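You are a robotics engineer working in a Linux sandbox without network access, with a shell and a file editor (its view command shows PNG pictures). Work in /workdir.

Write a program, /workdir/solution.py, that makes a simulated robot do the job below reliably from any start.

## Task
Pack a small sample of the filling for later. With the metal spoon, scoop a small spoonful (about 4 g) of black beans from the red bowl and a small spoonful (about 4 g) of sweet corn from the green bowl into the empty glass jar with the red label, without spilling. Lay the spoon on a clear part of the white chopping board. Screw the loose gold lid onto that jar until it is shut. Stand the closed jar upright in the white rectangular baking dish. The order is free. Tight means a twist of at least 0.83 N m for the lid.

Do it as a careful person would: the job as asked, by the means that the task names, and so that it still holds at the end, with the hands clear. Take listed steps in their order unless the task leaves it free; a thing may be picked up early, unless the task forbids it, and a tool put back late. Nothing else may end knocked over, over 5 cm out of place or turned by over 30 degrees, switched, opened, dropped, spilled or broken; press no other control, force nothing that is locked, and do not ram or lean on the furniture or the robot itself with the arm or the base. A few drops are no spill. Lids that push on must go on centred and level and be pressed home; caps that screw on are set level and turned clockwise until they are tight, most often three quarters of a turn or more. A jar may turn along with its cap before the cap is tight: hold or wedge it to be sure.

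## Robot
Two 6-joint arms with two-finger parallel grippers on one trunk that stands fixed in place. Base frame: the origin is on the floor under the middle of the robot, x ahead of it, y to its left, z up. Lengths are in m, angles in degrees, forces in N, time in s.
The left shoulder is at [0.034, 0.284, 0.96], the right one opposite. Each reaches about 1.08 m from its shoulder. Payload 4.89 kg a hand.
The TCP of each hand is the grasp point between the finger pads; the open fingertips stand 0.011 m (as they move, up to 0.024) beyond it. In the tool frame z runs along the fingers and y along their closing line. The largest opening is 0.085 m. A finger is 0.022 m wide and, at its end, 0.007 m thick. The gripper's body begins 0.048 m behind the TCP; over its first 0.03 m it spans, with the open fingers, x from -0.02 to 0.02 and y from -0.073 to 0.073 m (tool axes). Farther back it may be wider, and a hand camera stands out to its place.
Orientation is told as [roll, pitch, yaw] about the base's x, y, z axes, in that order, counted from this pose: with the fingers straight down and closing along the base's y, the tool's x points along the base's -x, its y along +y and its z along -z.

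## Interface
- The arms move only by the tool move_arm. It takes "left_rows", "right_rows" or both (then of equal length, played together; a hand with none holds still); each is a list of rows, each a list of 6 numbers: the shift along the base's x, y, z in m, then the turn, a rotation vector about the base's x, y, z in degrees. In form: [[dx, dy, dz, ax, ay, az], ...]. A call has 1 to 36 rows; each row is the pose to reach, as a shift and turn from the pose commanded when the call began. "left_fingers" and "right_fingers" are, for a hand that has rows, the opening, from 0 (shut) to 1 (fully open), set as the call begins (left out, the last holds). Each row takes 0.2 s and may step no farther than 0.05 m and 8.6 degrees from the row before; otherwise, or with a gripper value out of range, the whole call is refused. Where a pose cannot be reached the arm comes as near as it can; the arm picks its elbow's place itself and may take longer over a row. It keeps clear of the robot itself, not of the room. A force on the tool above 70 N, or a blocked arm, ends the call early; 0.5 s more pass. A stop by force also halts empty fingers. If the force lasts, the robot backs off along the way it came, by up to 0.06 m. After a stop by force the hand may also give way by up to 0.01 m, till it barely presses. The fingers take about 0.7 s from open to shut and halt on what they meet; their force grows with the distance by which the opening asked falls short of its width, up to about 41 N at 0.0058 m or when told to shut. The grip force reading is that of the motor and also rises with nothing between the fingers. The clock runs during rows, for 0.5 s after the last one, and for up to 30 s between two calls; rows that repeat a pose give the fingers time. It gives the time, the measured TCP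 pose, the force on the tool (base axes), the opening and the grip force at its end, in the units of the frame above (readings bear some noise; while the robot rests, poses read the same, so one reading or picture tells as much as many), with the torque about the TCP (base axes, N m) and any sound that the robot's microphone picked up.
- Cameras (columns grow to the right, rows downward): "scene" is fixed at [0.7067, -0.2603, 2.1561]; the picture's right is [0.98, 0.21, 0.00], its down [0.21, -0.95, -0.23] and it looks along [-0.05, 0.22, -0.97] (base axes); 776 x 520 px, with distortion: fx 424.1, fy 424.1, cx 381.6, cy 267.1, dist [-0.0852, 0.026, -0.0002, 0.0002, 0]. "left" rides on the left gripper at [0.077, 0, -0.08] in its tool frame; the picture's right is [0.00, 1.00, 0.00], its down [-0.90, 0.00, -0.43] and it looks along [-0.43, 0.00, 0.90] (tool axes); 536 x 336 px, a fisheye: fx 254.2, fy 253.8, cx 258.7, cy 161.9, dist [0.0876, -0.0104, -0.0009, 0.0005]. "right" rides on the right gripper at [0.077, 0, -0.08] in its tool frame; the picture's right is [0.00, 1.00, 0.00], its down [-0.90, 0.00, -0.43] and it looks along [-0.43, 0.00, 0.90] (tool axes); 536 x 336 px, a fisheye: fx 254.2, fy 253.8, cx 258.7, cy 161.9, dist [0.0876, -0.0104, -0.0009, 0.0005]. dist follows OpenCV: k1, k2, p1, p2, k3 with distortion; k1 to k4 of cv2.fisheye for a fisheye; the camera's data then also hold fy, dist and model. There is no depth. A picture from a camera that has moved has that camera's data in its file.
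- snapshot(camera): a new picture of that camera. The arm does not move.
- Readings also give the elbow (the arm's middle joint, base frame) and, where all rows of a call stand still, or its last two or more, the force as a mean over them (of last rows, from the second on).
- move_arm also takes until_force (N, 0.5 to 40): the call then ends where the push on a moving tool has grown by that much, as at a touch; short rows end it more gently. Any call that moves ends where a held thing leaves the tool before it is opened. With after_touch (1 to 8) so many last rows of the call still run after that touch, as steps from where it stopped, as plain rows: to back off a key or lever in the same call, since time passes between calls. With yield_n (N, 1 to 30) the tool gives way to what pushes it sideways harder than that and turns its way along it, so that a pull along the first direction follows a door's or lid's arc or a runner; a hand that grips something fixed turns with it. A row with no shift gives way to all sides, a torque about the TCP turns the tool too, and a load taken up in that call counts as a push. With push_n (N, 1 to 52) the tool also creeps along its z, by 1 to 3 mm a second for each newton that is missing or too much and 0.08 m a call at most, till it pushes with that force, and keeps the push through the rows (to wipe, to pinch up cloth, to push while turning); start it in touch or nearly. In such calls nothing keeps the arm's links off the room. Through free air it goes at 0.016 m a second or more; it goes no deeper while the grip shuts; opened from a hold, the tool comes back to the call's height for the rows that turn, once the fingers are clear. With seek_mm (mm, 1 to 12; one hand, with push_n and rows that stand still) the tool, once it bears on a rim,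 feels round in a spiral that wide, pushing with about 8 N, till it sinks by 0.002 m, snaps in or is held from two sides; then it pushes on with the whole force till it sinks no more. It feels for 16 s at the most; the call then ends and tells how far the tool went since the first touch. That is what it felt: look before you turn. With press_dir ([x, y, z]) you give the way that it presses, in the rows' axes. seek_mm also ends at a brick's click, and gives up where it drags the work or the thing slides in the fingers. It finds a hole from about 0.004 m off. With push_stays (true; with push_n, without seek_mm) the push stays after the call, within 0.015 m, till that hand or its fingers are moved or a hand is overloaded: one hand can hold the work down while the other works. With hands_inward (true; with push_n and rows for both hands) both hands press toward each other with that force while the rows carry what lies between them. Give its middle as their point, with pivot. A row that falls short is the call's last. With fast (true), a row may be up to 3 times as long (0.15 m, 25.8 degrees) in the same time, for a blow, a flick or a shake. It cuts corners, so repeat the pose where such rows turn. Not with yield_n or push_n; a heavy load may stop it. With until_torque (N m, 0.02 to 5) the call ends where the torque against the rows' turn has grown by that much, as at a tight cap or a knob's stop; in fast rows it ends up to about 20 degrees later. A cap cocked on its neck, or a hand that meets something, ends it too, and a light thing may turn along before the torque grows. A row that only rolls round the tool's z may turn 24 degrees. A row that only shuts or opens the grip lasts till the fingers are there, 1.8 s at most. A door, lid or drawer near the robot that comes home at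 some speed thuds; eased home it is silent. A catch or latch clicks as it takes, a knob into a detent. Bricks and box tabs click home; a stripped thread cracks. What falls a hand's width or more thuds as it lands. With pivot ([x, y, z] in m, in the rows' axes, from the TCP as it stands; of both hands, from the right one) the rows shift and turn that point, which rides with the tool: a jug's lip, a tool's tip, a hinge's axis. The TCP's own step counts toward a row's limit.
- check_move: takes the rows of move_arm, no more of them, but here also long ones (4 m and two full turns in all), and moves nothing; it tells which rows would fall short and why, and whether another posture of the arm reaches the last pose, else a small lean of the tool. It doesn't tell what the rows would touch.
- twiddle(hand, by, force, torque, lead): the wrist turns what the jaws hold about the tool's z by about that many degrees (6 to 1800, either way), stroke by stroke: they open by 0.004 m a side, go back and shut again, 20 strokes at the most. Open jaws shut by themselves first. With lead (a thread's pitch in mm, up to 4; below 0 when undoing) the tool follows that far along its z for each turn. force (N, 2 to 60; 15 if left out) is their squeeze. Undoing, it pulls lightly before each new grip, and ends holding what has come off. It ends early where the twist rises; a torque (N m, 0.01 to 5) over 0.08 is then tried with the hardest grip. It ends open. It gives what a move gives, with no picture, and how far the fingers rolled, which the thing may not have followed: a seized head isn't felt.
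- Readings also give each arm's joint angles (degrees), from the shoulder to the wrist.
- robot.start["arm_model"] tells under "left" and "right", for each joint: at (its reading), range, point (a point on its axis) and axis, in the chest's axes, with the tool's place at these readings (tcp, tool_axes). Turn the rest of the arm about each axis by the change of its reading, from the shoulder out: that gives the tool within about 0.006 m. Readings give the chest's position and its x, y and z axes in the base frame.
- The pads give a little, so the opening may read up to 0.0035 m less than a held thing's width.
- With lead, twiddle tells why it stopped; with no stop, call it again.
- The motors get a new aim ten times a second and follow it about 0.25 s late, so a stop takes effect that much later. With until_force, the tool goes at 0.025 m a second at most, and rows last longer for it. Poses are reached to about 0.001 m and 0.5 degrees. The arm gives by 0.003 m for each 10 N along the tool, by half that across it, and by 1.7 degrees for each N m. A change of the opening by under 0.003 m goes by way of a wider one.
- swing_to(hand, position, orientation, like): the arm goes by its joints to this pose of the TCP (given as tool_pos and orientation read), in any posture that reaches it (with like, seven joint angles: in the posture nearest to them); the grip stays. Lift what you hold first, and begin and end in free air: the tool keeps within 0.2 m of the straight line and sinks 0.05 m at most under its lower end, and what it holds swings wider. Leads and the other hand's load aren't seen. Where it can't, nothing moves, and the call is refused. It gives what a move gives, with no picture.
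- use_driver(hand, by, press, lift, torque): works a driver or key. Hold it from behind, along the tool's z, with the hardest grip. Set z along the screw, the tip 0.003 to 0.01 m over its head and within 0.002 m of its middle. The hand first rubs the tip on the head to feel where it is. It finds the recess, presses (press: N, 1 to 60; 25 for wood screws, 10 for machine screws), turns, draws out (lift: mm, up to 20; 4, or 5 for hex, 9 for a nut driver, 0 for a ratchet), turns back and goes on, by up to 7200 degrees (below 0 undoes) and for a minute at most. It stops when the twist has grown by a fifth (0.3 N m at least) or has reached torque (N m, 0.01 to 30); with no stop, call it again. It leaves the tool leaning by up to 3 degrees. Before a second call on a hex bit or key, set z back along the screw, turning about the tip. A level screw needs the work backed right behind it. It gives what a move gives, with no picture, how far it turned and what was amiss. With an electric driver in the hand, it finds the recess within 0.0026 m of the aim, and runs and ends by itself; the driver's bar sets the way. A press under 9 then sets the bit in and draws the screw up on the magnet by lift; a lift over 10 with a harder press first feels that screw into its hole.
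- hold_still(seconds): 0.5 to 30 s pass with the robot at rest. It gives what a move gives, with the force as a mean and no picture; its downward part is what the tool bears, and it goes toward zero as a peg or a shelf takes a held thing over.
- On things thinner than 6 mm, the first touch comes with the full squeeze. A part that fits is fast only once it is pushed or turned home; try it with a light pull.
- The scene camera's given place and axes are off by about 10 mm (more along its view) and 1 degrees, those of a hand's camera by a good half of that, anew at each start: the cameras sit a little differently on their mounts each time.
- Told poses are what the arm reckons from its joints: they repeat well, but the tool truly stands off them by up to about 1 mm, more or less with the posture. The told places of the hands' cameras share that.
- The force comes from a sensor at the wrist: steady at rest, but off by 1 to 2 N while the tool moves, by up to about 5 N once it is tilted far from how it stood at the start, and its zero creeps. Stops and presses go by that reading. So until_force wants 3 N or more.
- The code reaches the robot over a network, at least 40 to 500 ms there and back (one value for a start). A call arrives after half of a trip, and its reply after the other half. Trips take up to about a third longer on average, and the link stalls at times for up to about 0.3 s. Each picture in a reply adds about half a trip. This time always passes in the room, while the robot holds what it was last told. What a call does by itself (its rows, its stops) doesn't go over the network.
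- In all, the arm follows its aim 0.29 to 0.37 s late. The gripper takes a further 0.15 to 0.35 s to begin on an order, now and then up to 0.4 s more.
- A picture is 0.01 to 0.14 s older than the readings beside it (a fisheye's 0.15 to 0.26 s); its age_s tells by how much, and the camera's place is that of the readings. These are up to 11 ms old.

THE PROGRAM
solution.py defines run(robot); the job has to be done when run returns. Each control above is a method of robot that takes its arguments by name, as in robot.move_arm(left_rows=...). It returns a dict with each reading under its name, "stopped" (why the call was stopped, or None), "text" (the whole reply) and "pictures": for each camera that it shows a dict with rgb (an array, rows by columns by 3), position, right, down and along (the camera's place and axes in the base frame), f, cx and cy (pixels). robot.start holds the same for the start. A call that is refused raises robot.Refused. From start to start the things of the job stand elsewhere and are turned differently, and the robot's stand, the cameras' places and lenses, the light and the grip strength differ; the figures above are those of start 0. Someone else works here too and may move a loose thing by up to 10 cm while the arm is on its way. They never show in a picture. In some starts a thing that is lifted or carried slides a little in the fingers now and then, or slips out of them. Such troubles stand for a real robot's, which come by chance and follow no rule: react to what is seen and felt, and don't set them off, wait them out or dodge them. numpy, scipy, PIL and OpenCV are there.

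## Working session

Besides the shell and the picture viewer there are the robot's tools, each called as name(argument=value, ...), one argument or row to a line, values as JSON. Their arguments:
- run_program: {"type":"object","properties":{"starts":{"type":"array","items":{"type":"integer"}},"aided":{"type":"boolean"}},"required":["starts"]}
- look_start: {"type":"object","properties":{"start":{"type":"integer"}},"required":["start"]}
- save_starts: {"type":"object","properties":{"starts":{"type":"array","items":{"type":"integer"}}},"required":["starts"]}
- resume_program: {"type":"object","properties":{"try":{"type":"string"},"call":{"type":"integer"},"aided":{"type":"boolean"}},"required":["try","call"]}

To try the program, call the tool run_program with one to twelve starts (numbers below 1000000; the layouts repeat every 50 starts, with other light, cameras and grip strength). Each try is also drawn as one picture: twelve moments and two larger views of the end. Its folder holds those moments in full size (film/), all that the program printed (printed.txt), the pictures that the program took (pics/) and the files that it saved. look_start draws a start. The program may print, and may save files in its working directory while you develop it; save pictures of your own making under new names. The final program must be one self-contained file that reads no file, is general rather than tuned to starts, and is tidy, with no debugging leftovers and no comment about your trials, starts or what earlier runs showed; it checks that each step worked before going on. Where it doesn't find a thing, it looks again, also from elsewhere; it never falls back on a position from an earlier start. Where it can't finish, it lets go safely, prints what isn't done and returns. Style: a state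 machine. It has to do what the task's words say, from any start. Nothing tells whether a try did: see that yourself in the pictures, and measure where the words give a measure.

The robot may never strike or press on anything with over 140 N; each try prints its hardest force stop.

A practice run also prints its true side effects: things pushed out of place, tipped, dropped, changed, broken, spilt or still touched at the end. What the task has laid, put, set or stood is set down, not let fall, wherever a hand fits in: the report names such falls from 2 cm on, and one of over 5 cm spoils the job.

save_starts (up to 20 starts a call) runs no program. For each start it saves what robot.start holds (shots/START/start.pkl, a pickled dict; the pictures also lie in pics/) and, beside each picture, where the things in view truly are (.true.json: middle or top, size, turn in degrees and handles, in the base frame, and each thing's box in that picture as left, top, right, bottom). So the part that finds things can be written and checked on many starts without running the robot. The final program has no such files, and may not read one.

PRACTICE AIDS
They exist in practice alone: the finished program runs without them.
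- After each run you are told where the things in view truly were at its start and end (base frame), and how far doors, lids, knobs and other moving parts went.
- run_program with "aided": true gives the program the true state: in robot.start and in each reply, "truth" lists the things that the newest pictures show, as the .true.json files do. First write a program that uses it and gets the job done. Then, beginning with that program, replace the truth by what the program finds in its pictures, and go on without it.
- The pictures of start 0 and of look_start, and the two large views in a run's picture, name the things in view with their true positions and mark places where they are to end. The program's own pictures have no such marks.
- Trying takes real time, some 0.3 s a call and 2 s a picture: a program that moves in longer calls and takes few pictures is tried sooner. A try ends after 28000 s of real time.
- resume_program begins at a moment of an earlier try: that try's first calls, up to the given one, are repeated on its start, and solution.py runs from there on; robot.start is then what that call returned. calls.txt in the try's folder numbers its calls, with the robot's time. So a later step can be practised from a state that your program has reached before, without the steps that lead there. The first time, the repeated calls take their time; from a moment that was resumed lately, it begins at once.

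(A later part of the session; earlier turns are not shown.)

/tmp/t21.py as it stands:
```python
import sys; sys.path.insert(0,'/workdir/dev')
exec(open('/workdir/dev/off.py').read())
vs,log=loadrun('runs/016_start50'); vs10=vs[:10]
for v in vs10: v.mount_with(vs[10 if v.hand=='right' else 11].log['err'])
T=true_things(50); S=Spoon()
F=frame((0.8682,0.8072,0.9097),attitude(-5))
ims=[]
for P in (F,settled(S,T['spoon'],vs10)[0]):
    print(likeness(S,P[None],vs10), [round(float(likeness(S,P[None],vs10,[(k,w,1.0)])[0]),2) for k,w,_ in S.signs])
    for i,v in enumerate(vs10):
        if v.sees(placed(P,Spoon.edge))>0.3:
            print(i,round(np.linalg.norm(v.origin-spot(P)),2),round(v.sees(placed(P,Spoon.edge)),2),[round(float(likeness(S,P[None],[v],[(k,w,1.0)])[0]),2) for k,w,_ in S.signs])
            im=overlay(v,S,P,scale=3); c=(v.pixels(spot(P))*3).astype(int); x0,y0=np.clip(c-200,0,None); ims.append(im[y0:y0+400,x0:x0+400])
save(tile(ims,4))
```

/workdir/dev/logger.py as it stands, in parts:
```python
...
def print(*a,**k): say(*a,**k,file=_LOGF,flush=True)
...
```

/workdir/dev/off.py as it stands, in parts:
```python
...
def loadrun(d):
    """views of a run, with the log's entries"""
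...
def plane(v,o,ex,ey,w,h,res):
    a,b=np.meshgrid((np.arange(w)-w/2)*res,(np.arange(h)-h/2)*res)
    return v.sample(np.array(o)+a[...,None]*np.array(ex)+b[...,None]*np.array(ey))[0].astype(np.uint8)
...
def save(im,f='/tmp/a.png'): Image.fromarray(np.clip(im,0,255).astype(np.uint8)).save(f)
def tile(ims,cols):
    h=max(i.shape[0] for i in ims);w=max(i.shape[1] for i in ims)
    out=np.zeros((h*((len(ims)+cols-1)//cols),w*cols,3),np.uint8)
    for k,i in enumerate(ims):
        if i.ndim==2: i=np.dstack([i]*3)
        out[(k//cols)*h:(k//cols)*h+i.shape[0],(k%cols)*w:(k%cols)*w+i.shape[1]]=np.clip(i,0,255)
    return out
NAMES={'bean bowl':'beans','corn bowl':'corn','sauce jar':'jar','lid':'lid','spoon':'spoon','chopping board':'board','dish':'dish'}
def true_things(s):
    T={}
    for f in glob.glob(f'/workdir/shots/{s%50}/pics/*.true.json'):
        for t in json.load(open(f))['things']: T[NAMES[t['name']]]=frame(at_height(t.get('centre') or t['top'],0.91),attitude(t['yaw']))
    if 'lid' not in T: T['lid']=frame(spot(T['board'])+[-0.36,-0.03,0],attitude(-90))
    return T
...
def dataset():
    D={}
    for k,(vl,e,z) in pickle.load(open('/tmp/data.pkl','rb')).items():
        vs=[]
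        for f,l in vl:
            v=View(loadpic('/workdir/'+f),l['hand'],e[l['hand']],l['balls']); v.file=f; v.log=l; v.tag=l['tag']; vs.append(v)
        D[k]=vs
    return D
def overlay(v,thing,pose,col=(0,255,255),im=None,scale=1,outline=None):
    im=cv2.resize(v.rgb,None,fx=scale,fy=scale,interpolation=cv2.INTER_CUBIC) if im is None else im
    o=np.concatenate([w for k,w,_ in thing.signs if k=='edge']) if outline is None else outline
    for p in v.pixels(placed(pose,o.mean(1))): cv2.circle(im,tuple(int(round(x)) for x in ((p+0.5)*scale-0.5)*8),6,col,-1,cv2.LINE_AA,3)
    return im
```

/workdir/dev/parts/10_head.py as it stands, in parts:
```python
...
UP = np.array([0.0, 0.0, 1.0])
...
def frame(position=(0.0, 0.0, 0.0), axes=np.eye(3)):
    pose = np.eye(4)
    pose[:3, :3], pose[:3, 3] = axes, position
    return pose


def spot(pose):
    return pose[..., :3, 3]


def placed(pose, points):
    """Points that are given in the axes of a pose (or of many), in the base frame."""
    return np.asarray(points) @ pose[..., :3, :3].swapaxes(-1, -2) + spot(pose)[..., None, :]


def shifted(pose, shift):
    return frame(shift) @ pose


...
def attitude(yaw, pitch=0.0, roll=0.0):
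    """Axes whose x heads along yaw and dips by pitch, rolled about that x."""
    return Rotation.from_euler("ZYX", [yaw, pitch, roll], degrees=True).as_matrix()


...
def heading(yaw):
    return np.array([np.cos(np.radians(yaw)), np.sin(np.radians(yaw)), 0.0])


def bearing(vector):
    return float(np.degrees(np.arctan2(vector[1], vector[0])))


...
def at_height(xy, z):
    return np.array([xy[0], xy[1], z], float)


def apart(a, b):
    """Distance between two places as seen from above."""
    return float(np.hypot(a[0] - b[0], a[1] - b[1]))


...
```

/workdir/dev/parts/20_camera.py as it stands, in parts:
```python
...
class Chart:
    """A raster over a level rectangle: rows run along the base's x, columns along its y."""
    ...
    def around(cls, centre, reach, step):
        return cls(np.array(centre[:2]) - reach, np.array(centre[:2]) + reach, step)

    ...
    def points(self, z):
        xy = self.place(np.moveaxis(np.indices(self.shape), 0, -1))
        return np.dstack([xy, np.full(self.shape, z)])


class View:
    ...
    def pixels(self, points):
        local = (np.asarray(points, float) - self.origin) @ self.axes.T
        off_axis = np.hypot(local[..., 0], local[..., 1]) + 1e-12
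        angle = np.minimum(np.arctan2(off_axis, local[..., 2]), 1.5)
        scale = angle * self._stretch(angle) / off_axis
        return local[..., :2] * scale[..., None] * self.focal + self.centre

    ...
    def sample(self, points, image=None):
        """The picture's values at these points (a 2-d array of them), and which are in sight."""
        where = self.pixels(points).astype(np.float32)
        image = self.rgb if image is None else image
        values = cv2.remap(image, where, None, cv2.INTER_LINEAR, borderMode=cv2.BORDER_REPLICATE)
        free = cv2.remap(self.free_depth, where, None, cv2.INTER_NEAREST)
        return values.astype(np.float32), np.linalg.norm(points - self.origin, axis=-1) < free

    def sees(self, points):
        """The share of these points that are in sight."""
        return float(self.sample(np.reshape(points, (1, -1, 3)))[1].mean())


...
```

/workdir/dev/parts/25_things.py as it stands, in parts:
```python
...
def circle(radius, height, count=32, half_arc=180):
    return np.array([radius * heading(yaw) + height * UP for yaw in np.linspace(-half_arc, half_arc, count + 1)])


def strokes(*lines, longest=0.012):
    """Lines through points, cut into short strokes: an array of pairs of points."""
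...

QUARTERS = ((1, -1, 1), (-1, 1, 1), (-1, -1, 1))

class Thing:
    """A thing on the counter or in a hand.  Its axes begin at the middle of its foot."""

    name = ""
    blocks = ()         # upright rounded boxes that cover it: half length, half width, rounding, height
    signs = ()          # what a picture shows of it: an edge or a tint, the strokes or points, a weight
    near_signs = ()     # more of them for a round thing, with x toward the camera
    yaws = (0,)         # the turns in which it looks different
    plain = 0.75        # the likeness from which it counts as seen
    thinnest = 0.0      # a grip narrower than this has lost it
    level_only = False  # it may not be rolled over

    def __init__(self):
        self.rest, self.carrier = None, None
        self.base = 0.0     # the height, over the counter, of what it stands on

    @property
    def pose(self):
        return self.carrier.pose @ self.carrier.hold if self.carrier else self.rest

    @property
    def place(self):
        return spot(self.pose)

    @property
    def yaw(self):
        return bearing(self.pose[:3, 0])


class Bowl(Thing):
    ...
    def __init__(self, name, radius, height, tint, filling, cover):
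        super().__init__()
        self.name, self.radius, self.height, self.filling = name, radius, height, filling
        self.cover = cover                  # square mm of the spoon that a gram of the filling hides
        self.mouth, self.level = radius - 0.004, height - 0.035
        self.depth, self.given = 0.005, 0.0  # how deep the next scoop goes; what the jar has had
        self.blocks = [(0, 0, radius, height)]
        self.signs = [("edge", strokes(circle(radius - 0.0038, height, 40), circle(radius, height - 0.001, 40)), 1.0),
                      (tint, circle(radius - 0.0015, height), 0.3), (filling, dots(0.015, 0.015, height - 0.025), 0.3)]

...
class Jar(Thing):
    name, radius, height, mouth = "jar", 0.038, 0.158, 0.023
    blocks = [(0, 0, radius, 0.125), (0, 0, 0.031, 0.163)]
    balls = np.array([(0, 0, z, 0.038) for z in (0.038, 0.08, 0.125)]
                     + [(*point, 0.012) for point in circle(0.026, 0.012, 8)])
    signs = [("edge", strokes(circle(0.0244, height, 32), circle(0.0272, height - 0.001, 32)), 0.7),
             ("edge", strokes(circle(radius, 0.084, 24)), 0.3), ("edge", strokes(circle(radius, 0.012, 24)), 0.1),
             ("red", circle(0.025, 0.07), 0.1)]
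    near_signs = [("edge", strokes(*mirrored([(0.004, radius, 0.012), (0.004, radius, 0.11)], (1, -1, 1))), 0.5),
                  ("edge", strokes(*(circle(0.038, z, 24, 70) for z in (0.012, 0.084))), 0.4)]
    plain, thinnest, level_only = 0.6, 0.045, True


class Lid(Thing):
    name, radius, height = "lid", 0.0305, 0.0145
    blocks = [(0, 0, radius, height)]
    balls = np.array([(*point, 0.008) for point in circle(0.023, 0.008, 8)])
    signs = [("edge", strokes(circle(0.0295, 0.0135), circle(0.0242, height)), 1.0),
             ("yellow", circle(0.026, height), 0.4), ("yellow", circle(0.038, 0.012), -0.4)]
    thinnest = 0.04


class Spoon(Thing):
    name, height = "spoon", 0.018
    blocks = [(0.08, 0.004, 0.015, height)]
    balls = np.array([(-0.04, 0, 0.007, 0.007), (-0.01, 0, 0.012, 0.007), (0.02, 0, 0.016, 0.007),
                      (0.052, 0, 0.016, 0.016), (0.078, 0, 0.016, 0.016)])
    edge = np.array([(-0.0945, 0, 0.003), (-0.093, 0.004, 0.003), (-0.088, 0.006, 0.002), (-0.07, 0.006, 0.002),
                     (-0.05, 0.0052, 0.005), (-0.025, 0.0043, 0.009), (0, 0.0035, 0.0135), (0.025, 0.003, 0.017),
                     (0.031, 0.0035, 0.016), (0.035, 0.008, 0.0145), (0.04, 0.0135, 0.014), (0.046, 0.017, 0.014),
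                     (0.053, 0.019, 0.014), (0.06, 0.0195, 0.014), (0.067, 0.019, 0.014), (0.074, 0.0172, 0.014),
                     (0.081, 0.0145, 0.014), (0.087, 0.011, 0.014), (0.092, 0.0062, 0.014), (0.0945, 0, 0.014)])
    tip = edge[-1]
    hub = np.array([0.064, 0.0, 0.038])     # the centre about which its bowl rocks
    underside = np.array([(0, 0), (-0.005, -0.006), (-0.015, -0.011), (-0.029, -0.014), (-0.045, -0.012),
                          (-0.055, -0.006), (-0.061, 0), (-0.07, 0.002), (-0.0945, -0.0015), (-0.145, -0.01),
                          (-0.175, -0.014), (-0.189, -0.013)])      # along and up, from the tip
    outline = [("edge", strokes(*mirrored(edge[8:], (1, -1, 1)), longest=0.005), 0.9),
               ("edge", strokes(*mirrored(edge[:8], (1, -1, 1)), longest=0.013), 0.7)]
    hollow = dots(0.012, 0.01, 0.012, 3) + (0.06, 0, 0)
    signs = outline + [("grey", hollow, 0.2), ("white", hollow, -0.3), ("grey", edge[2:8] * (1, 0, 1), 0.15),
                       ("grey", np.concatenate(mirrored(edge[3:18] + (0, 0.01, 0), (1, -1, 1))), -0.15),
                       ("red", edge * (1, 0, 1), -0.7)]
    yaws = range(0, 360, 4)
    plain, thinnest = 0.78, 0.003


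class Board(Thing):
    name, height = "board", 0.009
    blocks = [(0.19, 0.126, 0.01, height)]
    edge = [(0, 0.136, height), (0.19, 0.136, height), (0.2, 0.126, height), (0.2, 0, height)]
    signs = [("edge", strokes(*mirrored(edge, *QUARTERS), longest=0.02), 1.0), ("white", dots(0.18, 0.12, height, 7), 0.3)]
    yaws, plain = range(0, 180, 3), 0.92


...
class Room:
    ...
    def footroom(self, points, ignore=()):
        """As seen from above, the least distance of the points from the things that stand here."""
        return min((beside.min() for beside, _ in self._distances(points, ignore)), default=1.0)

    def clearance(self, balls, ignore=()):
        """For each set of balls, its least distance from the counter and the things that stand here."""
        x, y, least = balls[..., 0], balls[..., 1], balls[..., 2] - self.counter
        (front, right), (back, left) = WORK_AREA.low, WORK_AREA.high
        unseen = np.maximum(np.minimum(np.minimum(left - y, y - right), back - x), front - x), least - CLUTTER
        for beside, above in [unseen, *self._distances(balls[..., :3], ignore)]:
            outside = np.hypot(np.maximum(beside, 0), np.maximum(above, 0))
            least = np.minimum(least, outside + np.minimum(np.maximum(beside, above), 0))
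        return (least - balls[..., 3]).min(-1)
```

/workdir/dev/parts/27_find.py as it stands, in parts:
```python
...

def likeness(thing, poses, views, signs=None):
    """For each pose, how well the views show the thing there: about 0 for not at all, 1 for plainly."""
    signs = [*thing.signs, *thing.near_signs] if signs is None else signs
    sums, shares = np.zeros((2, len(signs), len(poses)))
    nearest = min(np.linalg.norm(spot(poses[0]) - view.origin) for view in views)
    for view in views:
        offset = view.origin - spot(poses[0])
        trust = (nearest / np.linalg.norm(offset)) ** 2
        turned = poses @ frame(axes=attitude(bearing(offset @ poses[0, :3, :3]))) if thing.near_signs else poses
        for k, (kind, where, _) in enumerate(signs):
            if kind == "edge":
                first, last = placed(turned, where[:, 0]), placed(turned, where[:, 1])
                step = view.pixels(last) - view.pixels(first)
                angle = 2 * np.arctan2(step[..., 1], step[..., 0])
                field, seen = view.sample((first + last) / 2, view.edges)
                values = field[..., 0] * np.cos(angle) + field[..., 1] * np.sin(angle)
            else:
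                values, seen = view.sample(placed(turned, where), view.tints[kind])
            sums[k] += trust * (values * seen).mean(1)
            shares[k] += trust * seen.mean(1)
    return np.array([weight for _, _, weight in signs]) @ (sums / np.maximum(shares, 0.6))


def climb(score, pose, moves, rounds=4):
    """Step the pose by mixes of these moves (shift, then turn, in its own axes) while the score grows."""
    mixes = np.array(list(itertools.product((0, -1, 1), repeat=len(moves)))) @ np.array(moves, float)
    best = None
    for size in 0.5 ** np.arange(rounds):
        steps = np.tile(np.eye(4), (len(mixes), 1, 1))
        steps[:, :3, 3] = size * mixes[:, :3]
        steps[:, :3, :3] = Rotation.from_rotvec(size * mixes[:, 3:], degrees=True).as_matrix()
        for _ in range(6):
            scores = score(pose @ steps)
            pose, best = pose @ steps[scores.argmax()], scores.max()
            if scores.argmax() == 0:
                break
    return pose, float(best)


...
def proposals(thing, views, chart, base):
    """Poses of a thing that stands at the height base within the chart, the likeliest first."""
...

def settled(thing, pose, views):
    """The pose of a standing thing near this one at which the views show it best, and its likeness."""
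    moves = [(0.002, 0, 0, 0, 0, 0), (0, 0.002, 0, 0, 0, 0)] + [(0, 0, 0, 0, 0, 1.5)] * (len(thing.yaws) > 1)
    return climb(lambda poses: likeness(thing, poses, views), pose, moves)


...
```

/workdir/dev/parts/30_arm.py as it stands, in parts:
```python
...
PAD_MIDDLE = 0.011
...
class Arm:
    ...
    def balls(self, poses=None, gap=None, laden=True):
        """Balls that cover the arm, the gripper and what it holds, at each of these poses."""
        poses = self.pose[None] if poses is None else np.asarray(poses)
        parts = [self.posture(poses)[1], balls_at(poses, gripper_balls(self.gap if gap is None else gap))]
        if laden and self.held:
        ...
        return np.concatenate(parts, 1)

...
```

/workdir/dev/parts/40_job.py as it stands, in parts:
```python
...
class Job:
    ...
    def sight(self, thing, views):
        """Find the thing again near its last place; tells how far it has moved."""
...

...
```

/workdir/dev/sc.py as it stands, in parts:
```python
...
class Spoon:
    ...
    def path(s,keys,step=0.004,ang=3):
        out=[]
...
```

View /tmp/a.png

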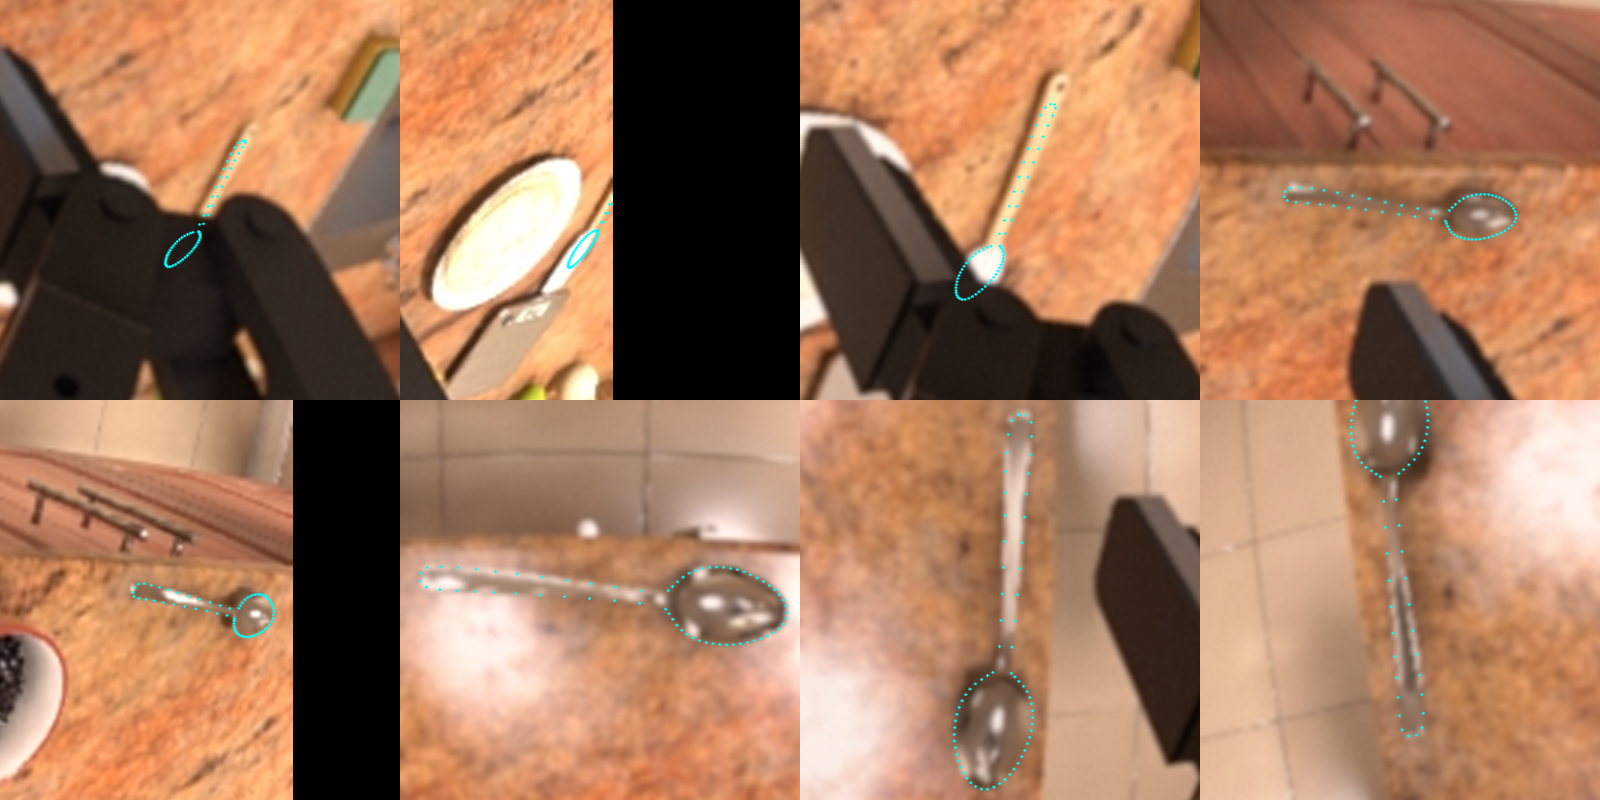

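```bash
cd /workdir; python3 - <<'E'
p='dev/parts/25_things.py'; s=open(p).read()
s=s.replace("""    near_signs = ()     # more of them for a round thing, with x toward the camera
""","")
s=s.replace("""    @property
    def pose(self):
        return self.carrier.pose""","""    def flanks(self, eye):
        \"\"\"More signs, which depend on where the camera is (in the thing's axes).\"\"\"
        return []

    @property
    def pose(self):
        return self.carrier.pose""")
old=s[s.index("    near_signs = [(\"edge\""):s.index("class Lid")]
new='''    plain, thinnest, level_only = 0.6, 0.045, True

    def flanks(self, eye):
        half_arc = np.degrees(np.arccos(min(self.radius / np.hypot(*eye[:2]), 0.9)))
        sides = [[self.radius * heading(yaw) + z * UP for z in (0.012, 0.11)] for yaw in (-half_arc, half_arc)]
        label = [circle(self.radius, z, 24, 0.85 * half_arc) for z in (0.012, 0.084)]
        facing = attitude(bearing(eye)).T
        return [("edge", strokes(*sides) @ facing, 0.5), ("edge", strokes(*label) @ facing, 0.4)]


'''
s=s.replace(old,new)
open(p,'w').write(s)
p='dev/parts/27_find.py'; s=open(p).read()
old=s[s.index("def likeness("):s.index("def climb(")]
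new='''SHARP = 0.42            # pictures taken from farther away count for less


def likeness(thing, poses, views, signs=None):
    """For each pose, how well the views show the thing there: about 0 for not at all, 1 for plainly."""
    eyes = [(view.origin - spot(poses[0])) @ poses[0, :3, :3] for view in views]
    distances = np.linalg.norm(eyes, axis=1)
    sums, shares = 0.0, 0.0
    for view, eye, trust in zip(views, eyes, (min(distances.min(), SHARP) / distances) ** 2):
        shown = [*(thing.signs if signs is None else signs), *thing.flanks(eye)]
        values, seen = zip(*(evidence(view, poses, kind, where) for kind, where, _ in shown))
        sums, shares = sums + trust * np.array(values), shares + trust * np.array(seen)
    return np.array([weight for _, _, weight in shown]) @ (sums / np.maximum(shares, 0.6))


def evidence(view, poses, kind, where):
    """For each pose, how much of one sign the view shows, and how much of it is in sight."""
    if kind == "edge":
        first, last = placed(poses, where[:, 0]), placed(poses, where[:, 1])
        step = view.pixels(last) - view.pixels(first)
        angle = 2 * np.arctan2(step[..., 1], step[..., 0])
        field, seen = view.sample((first + last) / 2, view.edges)
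        values = field[..., 0] * np.cos(angle) + field[..., 1] * np.sin(angle)
    else:
        values, seen = view.sample(placed(poses, where), view.tints[kind])
    return (values * seen).mean(1), seen.mean(1)


'''
s=s.replace(old,new)
s=s.replace('''def settled(thing, pose, views):''','''def settled(thing, pose, views, signs=None):''').replace("return climb(lambda poses: likeness(thing, poses, views), pose, moves)","return climb(lambda poses: likeness(thing, poses, views, signs), pose, moves)")
open(p,'w').write(s)
E
cat > /tmp/t22.py <<'E'
import sys; sys.path.insert(0,'/workdir/dev')
exec(open('/workdir/dev/off.py').read())
ims=[]
for d,idx in (('runs/016_start50',[11,14,22,29,31]),('runs/016_start60',[11,14])):
    vs,log=loadrun(d); T=true_things(int(d[-2:]))
    for i in idx:
        v=vs[i]; J=Jar(); t=[x for x in v.log['truth'] if x['name']=='sauce jar']
        P0=frame(at_height(t[0]['centre'],0.91)) if t else T['jar']
        out=[]
        for r in (0.037,0.0375,0.038,0.0385):
            J.radius=r
            P,s=settled(J,shifted(P0,(0.002,-0.002,0)),[v],[])
            e=(spot(P)-spot(P0))@attitude(bearing(spot(P0)-v.origin))*1000
            out.append('%.2f %s'%(s,e[:2].round(1)))
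        J.radius=0.038
        print(d[-2:],i,out, 'full %.2f'%likeness(J,P0[None],[v])[0])
        ims.append(overlay(v,J,P0,outline=np.concatenate([w for k,w,_ in J.flanks((v.origin-spot(P0))@P0[:3,:3])])))
save(tile(ims,3))
E
python3 /tmp/t22.py; python3 /tmp/t21.py | grep '^\['; python3 /tmp/t10.py spoon jar lid board dish
```

```text
50 11 ['0.35 [-3.3  1.9]', '0.35 [-1.6  2. ]', '0.35 [-0.1  2.1]', '0.37 [7.5 1.8]'] full 0.39
50 14 ['0.35 [-3.4  2.2]', '0.35 [-1.6  2.4]', '0.35 [-0.3  2.3]', '0.34 [1.1 2.4]'] full 0.37
50 22 ['0.41 [-2.9  1.6]', '0.39 [-1.8  1.7]', '0.35 [-1.   1.9]', '0.32 [1.3 1.8]'] full 0.32
50 29 ['0.58 [ 2.3 -1.5]', '0.57 [ 8.2 -1.9]', '0.57 [1.6 1.1]', '0.59 [3.  1.1]'] full 0.77
50 31 ['0.50 [ 0.9 -1.4]', '0.51 [ 1.5 -1.3]', '0.51 [ 2.7 -1.4]', '0.50 [ 3.8 -1.5]'] full 0.34
60 11 ['0.36 [7.  1.3]', '0.39 [7.7 1. ]', '0.40 [9.  1.2]', '0.22 [0.6 2.4]'] full 0.08
60 14 ['0.35 [6.7 1.4]', '0.38 [7.3 1.3]', '0.39 [8.5 1.6]', '0.40 [9.1 1. ]'] full 0.08
[0.7507] [0.31, 0.64, 0.49, 0.49, 0.64, 0.16, 0.0]
[0.977] [0.42, 0.56, 0.74, 0.15, 0.87, 0.18, 0.0]
  spoon survey     0.99/0.74 0.98/0.53 0.97/0.61 0.92/0.59 1.10/0.53 0.90/0.55 1.08/0.67 0.98/0.75 0.95/0.60 1.12/0.73 0.85/0.61 1.14/0.62 | err 2.0 3.2 0.6 5.5 2.5 1.4 3.9 2.0 3.8 1.8 0.5 2.6
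  spoon spoon      1.20/0.53 1.05/0.51 0.97/0.43 1.02/0.52 1.10/0.50 1.00/0.53 1.10/0.60 1.12/0.50 0.91/0.54 1.06/0.46 0.98/0.44 1.22/0.65 | err 1.4 2.4 0.8 5.6 1.9 0.5 4.1 2.7 2.6 1.9 0.2 3.0
  spoon spoon near 1.19/0.66 1.05/0.51 1.05/0.53 1.13/0.55 1.29/0.54 1.13/0.60 0.90/0.46 1.20/0.42 1.12/0.55 1.16/0.47 1.08/0.61 -0.04/1.30 | err 0.8 2.0 0.5 3.6 2.2 0.5 2.9 2.8 4.6 2.0 0.6 0.0
  jar   survey     0.89/0.39 0.90/0.39 0.91/0.30 0.89/0.40 0.96/0.36 0.92/0.23 0.82/0.41 0.94/0.37 0.83/0.40 0.91/0.36 0.95/0.38 0.96/0.37 | err 1.5 2.1 1.8 1.3 1.0 1.2 1.3 2.2 1.5 1.3 1.5 0.8
  jar   jar        0.65/0.43 0.60/0.20 0.66/0.28 0.60/0.30 0.71/0.22 0.74/0.60 0.75/0.39 0.62/0.51 0.68/0.40 0.70/0.33 0.69/0.16 0.59/0.27 | err 3.2 0.8 1.0 4.0 0.5 0.8 2.5 1.4 2.5 2.2 1.5 1.0
  lid   survey     1.09/0.37 1.00/0.40 1.12/0.29 0.99/0.41 1.01/0.40 1.01/0.36 0.93/0.43 1.06/0.35 0.99/0.39 1.07/0.37 0.97/0.45 1.09/0.39 | err 3.7 3.9 1.9 2.2 3.6 2.8 1.6 1.5 3.2 3.2 1.4 3.1
  lid   lid        1.20/0.31 1.22/0.15 1.14/0.22 1.24/0.13 1.22/0.17 1.24/0.24 1.21/0.11 1.21/0.18 1.20/0.14 1.23/0.25 1.13/0.19 1.25/0.29 | err 3.5 2.5 2.5 2.0 2.6 2.6 1.6 2.8 2.8 2.1 1.7 2.9
  board survey     1.12/0.80 1.12/0.77 1.12/0.78 1.12/0.78 1.09/0.79 1.09/0.77 1.12/0.79 1.12/0.80 1.07/0.76 1.11/0.78 1.11/0.76 1.09/0.75 | err 2.6 2.1 2.0 0.5 2.3 1.4 1.4 1.2 1.6 1.9 1.4 0.7
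  board board      1.14/0.75 1.13/0.84 1.13/0.75 1.13/0.85 1.13/0.84 1.11/0.72 1.12/0.84 1.14/0.83 1.10/0.81 1.16/0.76 1.15/0.81 1.14/0.74 | err 2.2 1.0 2.0 0.3 3.1 2.0 1.9 2.1 1.7 1.6 1.6 0.8
  dish  survey     1.12/0.49 1.12/0.43 1.10/0.57 1.09/0.43 1.10/0.47 1.10/0.46 1.15/0.46 1.10/0.45 1.04/0.52 1.12/0.46 1.13/0.44 1.07/0.46 | err 1.7 1.8 0.9 3.2 0.5 1.1 2.7 0.7 2.4 2.2 1.0 1.4
  dish  dish       1.17/0.71 1.17/0.61 1.18/0.53 1.07/0.55 1.17/0.85 1.19/0.66 1.20/0.73 1.19/0.63 1.19/0.79 1.20/0.73 1.17/0.58 1.13/0.64 | err 2.5 0.5 1.6 4.0 1.7 0.6 2.6 0.6 1.7 2.2 1.0 1.8
```

View /tmp/a.png

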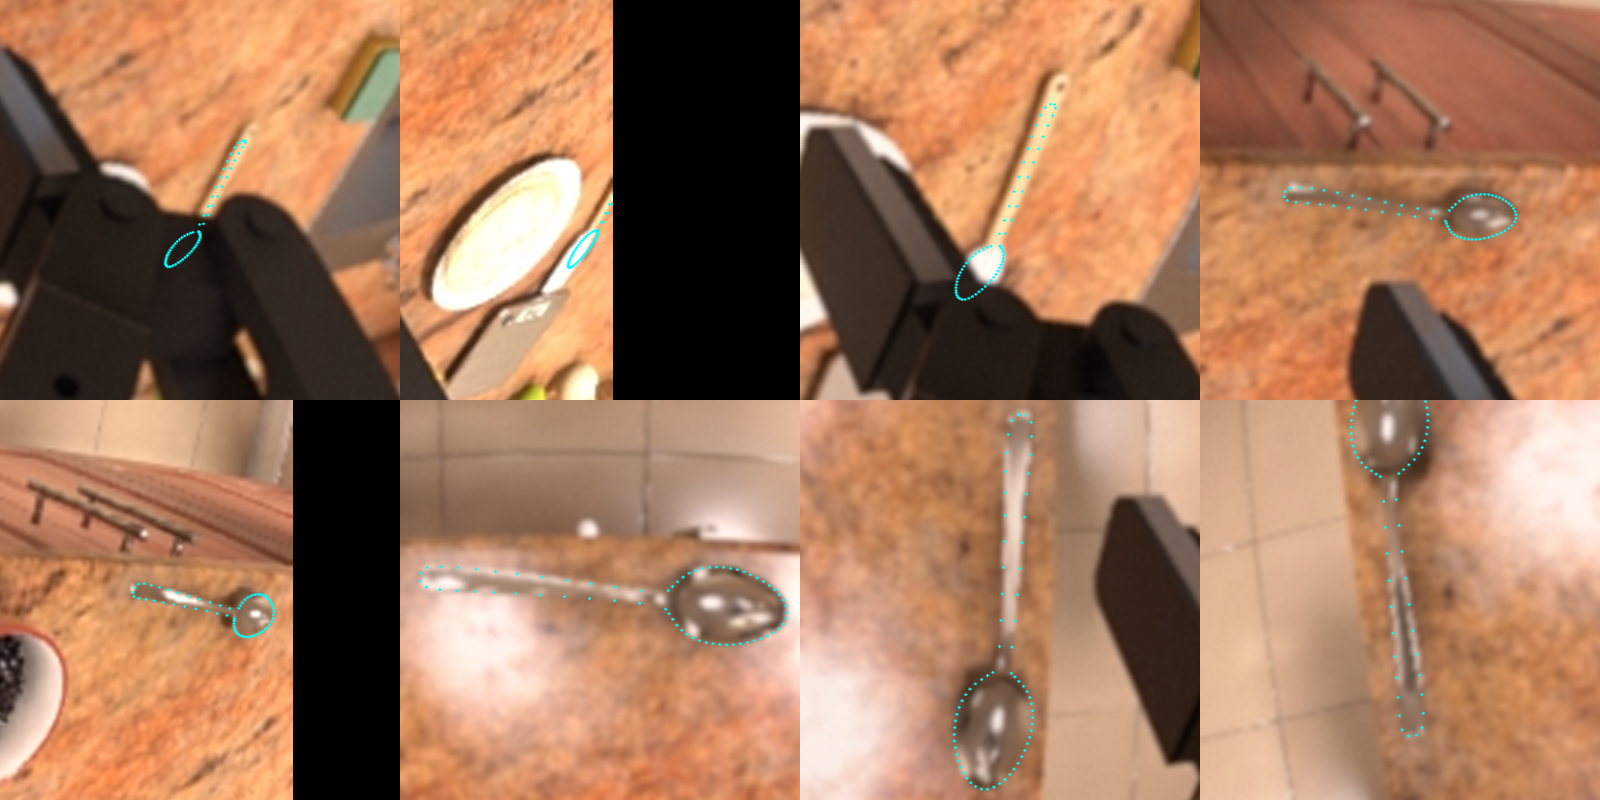

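```bash
cd /workdir; python3 /tmp/t22.py >/dev/null; cp /tmp/a.png /tmp/jar.png
```

```text
(no output)
```

View /tmp/jar.png

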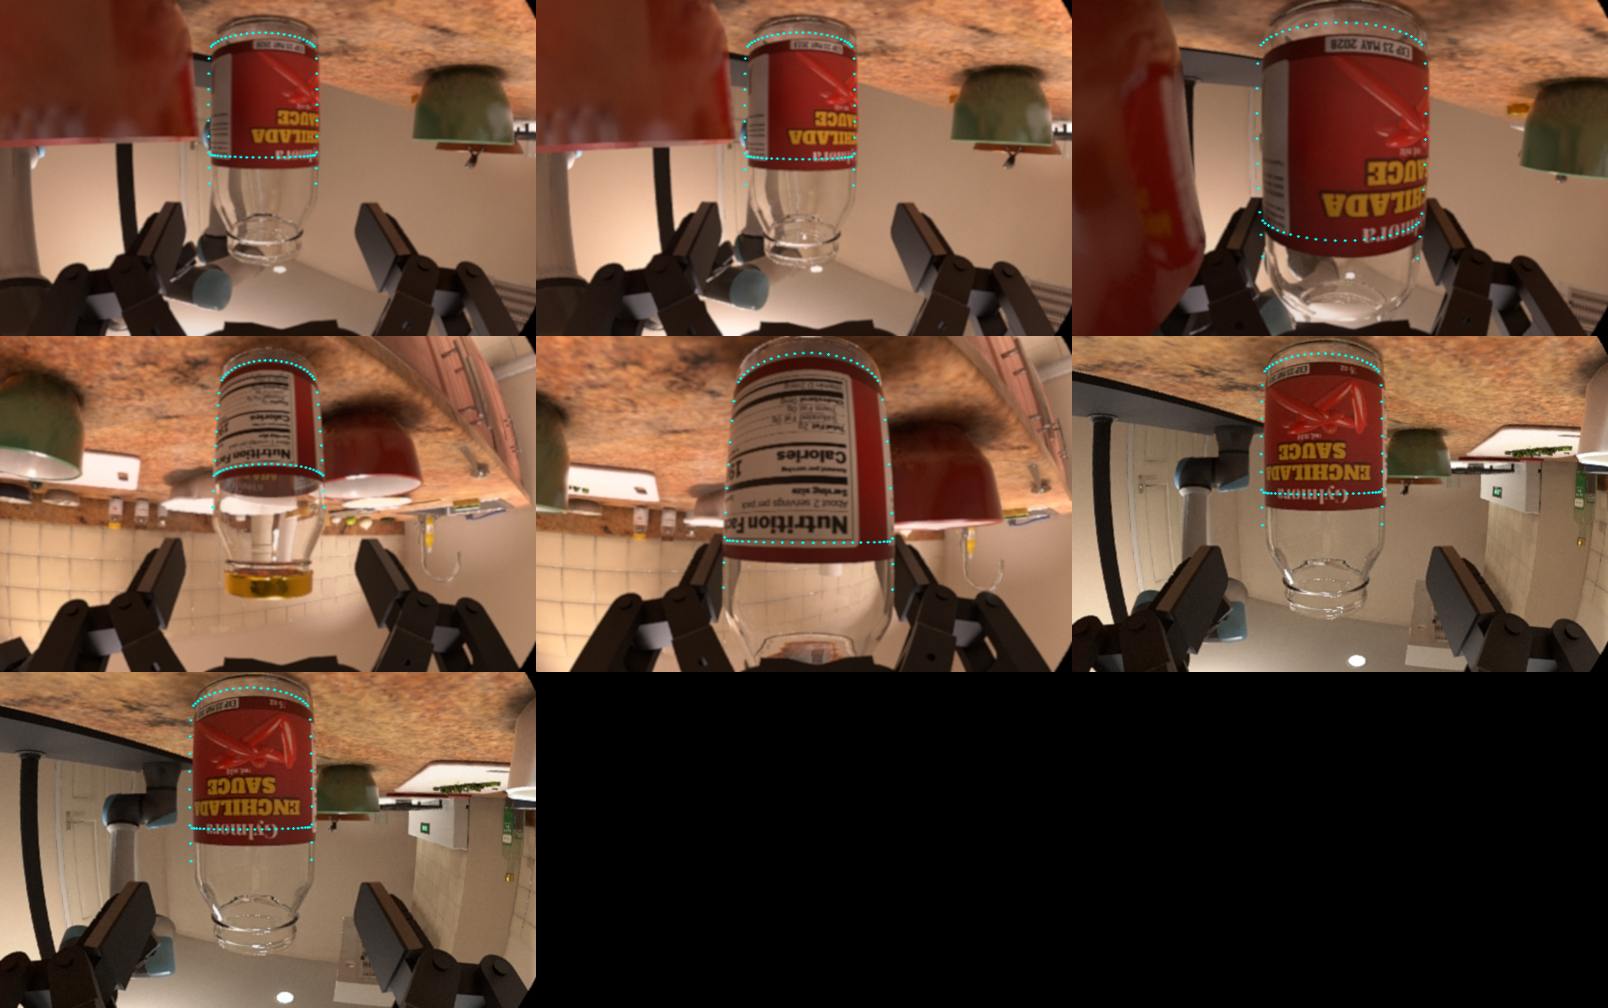

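```bash
cd /workdir; cat > /tmp/t23.py <<'E'
import sys; sys.path.insert(0,'/workdir/dev')
exec(open('/workdir/dev/off.py').read())
items=[]
for d,idx in (('runs/016_start50',[10,11,22,28,29,31]),('runs/016_start60',[10,11,12])):
    vs,log=loadrun(d); T=true_things(int(d[-2:]))
    for i in idx:
        v=vs[i]; t=[x for x in v.log['truth'] if x['name']=='sauce jar']
        items.append((d[-2:]+' %d'%i,v,frame(at_height(t[0]['centre'],0.91)) if t else T['jar']))
D=dataset()
for k,vs in list(D.items())[:6]:
    for i in (2,3,4,5): items.append(('%d %d'%(k,i),vs[i],true_things(k)['jar']))
zs=np.arange(0.004,0.11,0.001)
for n,v,P in items:
    P=frame(spot(P)); eye=v.origin-spot(P); dist=np.hypot(*eye[:2])
    if dist<0.08 or v.sees(placed(P,Jar.balls[:,:3]))<0.9: continue
    ha=0.7*np.degrees(np.arccos(0.038/dist)); F=attitude(bearing(eye)).T
    e=np.array([evidence(v,P[None],'edge',strokes(circle(0.038,z,24,ha))@F)[0][0] for z in zs])
    lo=zs<0.035; hi=zs>0.075
    w=lambda m:(zs[m]*np.maximum(e[m]-0.7*e[m].max(),0)).sum()/np.maximum(e[m]-0.7*e[m].max(),0).sum()
    print(n,'d %.2f h %.2f low %.4f (%.2f) high %.4f (%.2f)'%(dist,eye[2],w(lo),e[lo].max(),w(hi),e[hi].max()))
E
python3 /tmp/t23.py
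```

```text
50 10 d 0.16 h 0.34 low 0.0165 (0.46) high 0.0906 (0.61)
50 11 d 0.18 h 0.07 low 0.0203 (0.77) high 0.0902 (0.97)
50 22 d 0.12 h 0.05 low 0.0190 (0.73) high 0.0902 (0.86)
50 28 d 0.16 h 0.34 low 0.0134 (0.66) high 0.0858 (0.72)
50 29 d 0.17 h 0.13 low 0.0158 (0.92) high 0.0887 (0.89)
50 31 d 0.12 h 0.08 low 0.0162 (0.93) high 0.0901 (0.92)
60 10 d 0.15 h 0.33 low 0.0253 (0.51) high 0.0913 (0.68)
60 11 d 0.16 h 0.08 low 0.0154 (0.74) high 0.0914 (0.96)
60 12 d 0.09 h 0.39 low 0.0165 (0.55) high 0.0864 (0.26)
50 2 d 0.38 h 0.42 low 0.0280 (0.59) high 0.0899 (0.70)
50 3 d 0.22 h 0.42 low 0.0219 (0.47) high 0.0864 (0.64)
50 5 d 0.26 h 0.39 low 0.0151 (0.80) high 0.0866 (0.82)
52 2 d 0.35 h 0.41 low 0.0216 (0.68) high 0.0904 (0.70)
52 3 d 0.31 h 0.42 low 0.0180 (0.65) high 0.0889 (0.71)
51 2 d 0.46 h 0.42 low 0.0181 (0.86) high 0.0905 (0.71)
51 3 d 0.24 h 0.41 low 0.0214 (0.73) high 0.0908 (0.62)
51 5 d 0.21 h 0.38 low 0.0177 (0.71) high 0.0902 (0.74)
54 2 d 0.33 h 0.41 low 0.0161 (0.76) high 0.0896 (0.72)
54 3 d 0.28 h 0.40 low 0.0208 (0.72) high 0.0912 (0.70)
55 2 d 0.43 h 0.42 low 0.0183 (0.78) high 0.0906 (0.74)
55 3 d 0.31 h 0.42 low 0.0196 (0.88) high 0.0861 (0.72)
57 5 d 0.09 h 0.38 low 0.0145 (0.44) high 0.0925 (0.44)
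```

```bash
cd /workdir; cat > /tmp/t24.py <<'E'
import sys; sys.path.insert(0,'/workdir/dev')
exec(open('/workdir/dev/off.py').read())
ims=[]
for d in ('runs/014_start50','runs/014_start51','runs/015_start52'):
    vs,log=loadrun(d)
    for v in vs:
        if 'in jar' in v.tag and v.hand=='left':
            P=v.log['belief']['jar']
            if apart(v.origin,spot(P))>0.03: continue
            im=plane(v,spot(P)+0.008*UP,(1,0,0),(0,-1,0),360,360,0.0003); ims.append(im)
            pts=Chart.around(spot(P),0.054,0.0003).points(P[2,3]+0.008)[:360,:360]
            t=[v.sample(pts,v.tints[k])[0].T[::-1] for k in('black','yellow')]
            ims.append(np.dstack([t[1]*255,t[1]*255,t[0]*255]))
            print(d,v.file[-12:],(v.origin-spot(P)).round(3))
save(tile(ims,4),'/tmp/injar.png')
E
python3 /tmp/t24.py; grep -h "^load" runs/014_start5*/log.txt runs/015_start52/log.txt | cut -c1-100
```

```text
runs/015_start52 100_left.png [ 0.001 -0.005  0.292]
runs/015_start52 128_left.png [ 0.001 -0.003  0.292]
load bean bowl 0.004 341 [0.99 0.   0.07] [ 1.3 -4.1 -6.8]
load bean bowl 0.006 409 [ 1.   -0.03  0.1 ] [ 1.2 -4.6 -6.6]
load bean bowl 0.007 404 [ 1.03 -0.03  0.07] [ 1.1 -4.4 -7.1]
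load bean bowl 0.00601 325 [ 1.04 -0.05  0.07] [ 0.9 -4.6 -6.9]
load corn bowl 0.005 708 [ 0.57 -0.6   0.12] [-0.9 -2.3 -5.9]
load corn bowl 0.0061 551 [ 0.58 -0.61  0.09] [-0.9 -2.2 -6. ]grep: runs/014_start5*/log.txt: No such file or directory
```

View /tmp/injar.png

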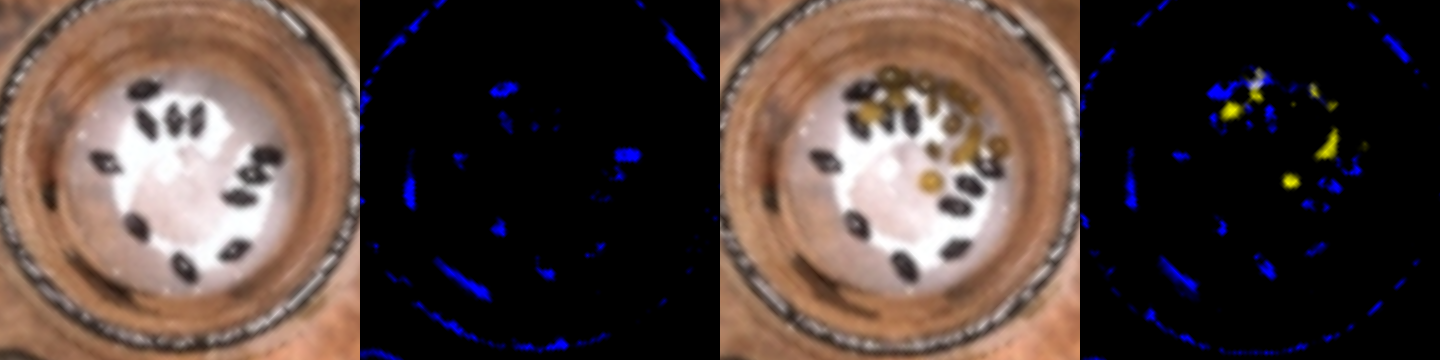

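```bash
cd /workdir; python3 - <<'E'
import re
p='dev/parts/25_things.py'; s=open(p).read()
s=s.replace('''    level_only = False  # it may not be rolled over

    def __init__(self):
        self.rest, self.carrier = None, None
        self.base = 0.0     # the height, over the counter, of what it stands on
''','''    level_only = False  # it may not be rolled over
    outline = ()        # the signs that it shows in the hand
    slides = ()         # how it may slide in the fingers, which close along its y

    def __init__(self):
        self.rest, self.carrier = None, None
        self.handled = False    # from then on it may also stand on the board or in the dish
''')
s=s.replace('strokes(circle(radius, 0.084, 24)), 0.3), ("edge", strokes(circle(radius, 0.012, 24)), 0.1)','strokes(circle(radius, 0.09, 24)), 0.3), ("edge", strokes(circle(radius, 0.018, 24)), 0.1)')
s=s.replace("for z in (0.012, 0.084)]","for z in (0.018, 0.09)]")
s=s.replace('''    plain, thinnest, level_only = 0.6, 0.045, True
''','''    slides = shifts(0.009, 0.0, 0.018)
    plain, thinnest, level_only = 0.6, 0.045, True
''')
s=s.replace('''    signs = [("edge", strokes(circle(0.0295, 0.0135), circle(0.0242, height)), 1.0),
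             ("yellow", circle(0.026, height), 0.4), ("yellow", circle(0.038, 0.012), -0.4)]
    thinnest = 0.04
''','''    signs = [("edge", strokes(circle(0.0295, 0.0135), circle(0.0242, height)), 1.0),
             ("yellow", circle(0.026, height), 0.4), ("yellow", circle(0.038, 0.012), -0.4)]
    outline, slides, thinnest = signs, shifts(0.009, 0.0, 0.009), 0.04
''')
s=s.replace('''    yaws = range(0, 360, 4)
    plain, thinnest = 0.78, 0.003
''','''    yaws, slides = range(0, 360, 4), shifts(0.015, 0.0015, 0.0)
    plain, thinnest = 0.78, 0.003
''')
s=s.replace('''    name, height = "board", 0.009
''','''    name, height, floor = "board", 0.009, 0.009
''')
s=s.replace('''QUARTERS = (''','''def shifts(*reaches, step=0.0015):
    """Poses on a grid that reaches that far along x, y and z."""
    lines = [np.linspace(-reach, reach, 2 * round(reach / step) + 1) for reach in reaches]
    return np.array([frame(shift) for shift in itertools.product(*lines)])


QUARTERS = (''')
s=s.replace('''    def clearance(self, balls, ignore=()):''','''    def ground(self, thing, place):
        """The height at which the thing stands, if it stands at this place."""
        for tray in (self.board, self.dish):
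            if thing.handled and self.footroom(place, [other for other in self.things if other is not tray]) < 0:
                return self.counter + tray.floor
        return self.counter

    def clearance(self, balls, ignore=()):''')
s=s.replace('''        self.depth, self.given = 0.005, 0.0  # how deep the next scoop goes; what the jar has had
''','''        self.depth = 0.005                  # how deep the next scoop goes
        self.given = 0.0                    # how much of the filling is in the jar
''')
open(p,'w').write(s)

p='dev/parts/27_find.py'; s=open(p).read()
old=s[s.index("def settled("):]
new='''def settled(thing, pose, views, signs=None, reach=0.0):
    """The pose of a standing thing near this one at which the views show it best, and its likeness."""
    def score(poses):
        return likeness(thing, poses, views, signs)

    guesses = pose @ shifts(reach, reach, 0.0)
    moves = [(0.002, 0, 0, 0, 0, 0), (0, 0.002, 0, 0, 0, 0)] + [(0, 0, 0, 0, 0, 1.5)] * (len(thing.yaws) > 1)
    return climb(score, guesses[score(guesses).argmax()], moves)


def find(thing, views, chart, base, allowed):
    """The allowed pose within the chart at which the views show the thing best, and its likeness."""
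    poses = itertools.islice(filter(allowed, proposals(thing, views, chart, base)), 6)
    return max((settled(thing, pose, views) for pose in poses), key=lambda fit: fit[1], default=(None, 0.0))


def in_hand(thing, views):
    """The pose at which the views show a held thing best, and its likeness: it may have slid or turned."""
    def score(poses):
        return likeness(thing, poses, views, thing.outline)

    pads = thing.carrier.pose @ frame(PAD_MIDDLE * UP)
    pitches = sorted(np.arange(-24, 24.1, thing.pitch_step), key=abs)
    turned = np.array([pads @ frame(axes=attitude(0, pitch)) @ np.linalg.inv(pads) @ thing.pose for pitch in pitches])
    guesses = (turned[:, None] @ thing.slides).reshape(-1, 4, 4)
    moves = [(0.001, 0, 0, 0, 0, 0), (0, 0.0007, 0, 0, 0, 0), (0, 0, 0.001, 0, 0, 0), (0, 0, 0, 0, 0.7, 0)]
    moves += [(0, 0, 0, 0, 0, 0.5)] * (len(thing.yaws) > 1)
    return climb(score, guesses[score(guesses).argmax()], moves, rounds=2)
'''
s=s.replace(old,new).replace("np.arange(-24, 24.1, thing.pitch_step)","np.arange(-24, 24.1, 1.0)")
open(p,'w').write(s)
E
cat > /tmp/t25.py <<'E'
import sys; sys.path.insert(0,'/workdir/dev')
exec(open('/workdir/dev/off.py').read())
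class C: pass
vs,log=loadrun('runs/016_start50')
for i,th,hand in ((24,Lid(),'right'),(25,Lid(),'right'),(22,Jar(),'left'),(26,Jar(),'left'),(31,Jar(),'left'),(32,Jar(),'left')):
    v=vs[i]; c=C(); c.pose=v.log[hand]['pose']; P=v.log['belief'][th.name]
    P=frame(spot(P),attitude(bearing(c.pose[:3,1])-90)); c.hold=np.linalg.inv(c.pose)@P; th.carrier=c
    t=time.time(); Q,s=in_hand(th,[v]); d=np.linalg.inv(P)@Q
    tr=[x for x in v.log['truth'] if NAMES.get(x['name'])==th.name]
    print(i,th.name,'%.2f'%s,(spot(d)*1000).round(1),Rotation.from_matrix(d[:3,:3]).as_rotvec(True).round(1),'belief err',((placed(P,[(0,0,th.height/2)])[0]-tr[0]['centre'])@P[:3,:3]*1000).round(1) if tr else '','%.1fs'%(time.time()-t))
for d,idx in (('runs/016_start50',[11,14,29]),('runs/016_start60',[11,14])):
    vs,log=loadrun(d); T=true_things(int(d[-2:]))
    for i in idx:
        v=vs[i]; J=Jar(); t=[x for x in v.log['truth'] if x['name']=='sauce jar']
        P0=frame(at_height(t[0]['centre'],0.91)) if t else T['jar']
        P,s=settled(J,shifted(P0,(0.004,-0.004,0)),[v],(),0.009)
        print(d[-2:],i,'%.2f'%s,((spot(P)-spot(P0))@attitude(bearing(spot(P0)-v.origin))*1000).round(1),'false',[round(settled(J,shifted(P0,0.05*heading(y)),[v],(),0.009)[1],2) for y in range(0,360,45)])
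E
python3 /tmp/t25.py; python3 /tmp/t10.py jar
```

```text
24 lid 1.09 [ 1.8  0.7 -3.3] [ 0.  -9.7  0. ] belief err [-1.2 -0.8 -0.6] 0.3s
25 lid 1.20 [ 4.7  0.3 -6.6] [ 0.  1. -0.] belief err [-1.4 -0.4 -0.5] 0.2s
22 jar 0.69 [3.1 2.1 0.1] [ 0. -2. -0.] belief err [-1.8 -0.1 -0.3] 0.4s
26 jar 0.69 [4.1 0.3 0.1] [ 0. -2. -0.] belief err [-2.8  1.5 -0.3] 0.3s
31 jar 0.69 [-5.6  0.4  0.1] [-0.   0.3 -0. ] belief err [ 2.2 -0.4 -0.3] 0.3s
32 jar 0.73 [ 2.1 -0.7  1.4] [ 0.  -1.6  0. ] belief err [ 1.9 -1.8 -0.1] 0.3s
50 11 0.61 [-0.9  2.1  0. ] false [0.21, 0.33, 0.1, 0.27, 0.2, 0.46, 0.12, 0.11]
50 14 0.61 [-1.2  2.4  0. ] false [0.2, 0.34, 0.11, 0.28, 0.19, 0.46, 0.11, 0.13]
50 29 0.63 [-3.1  0.7  0. ] false [0.41, 0.18, -0.11, 0.26, 0.01, 0.18, -0.0, 0.04]
60 11 0.53 [-3.1  2.3  0. ] false [0.11, 0.15, 0.15, 0.06, 0.03, 0.27, 0.32, 0.08]
60 14 0.52 [-3.3  2.2  0. ] false [0.05, 0.16, 0.15, 0.06, 0.03, 0.26, 0.36, 0.09]
  jar   survey     0.95/0.42 0.98/0.40 0.98/0.37 0.97/0.39 1.06/0.37 0.95/0.28 0.87/0.42 1.05/0.32 0.92/0.41 1.01/0.34 1.03/0.40 1.05/0.38 | err 1.8 1.8 1.3 1.3 1.3 1.8 1.1 1.6 1.2 0.9 1.4 0.9
  jar   jar        0.72/0.43 0.58/0.21 0.62/0.35 0.58/0.32 0.63/0.21 0.71/0.61 0.74/0.37 0.68/0.52 0.65/0.39 0.65/0.30 0.64/0.18 0.57/0.31 | err 4.7 0.7 1.1 4.4 4.0 1.0 2.5 1.7 2.5 2.5 2.1 2.5
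```

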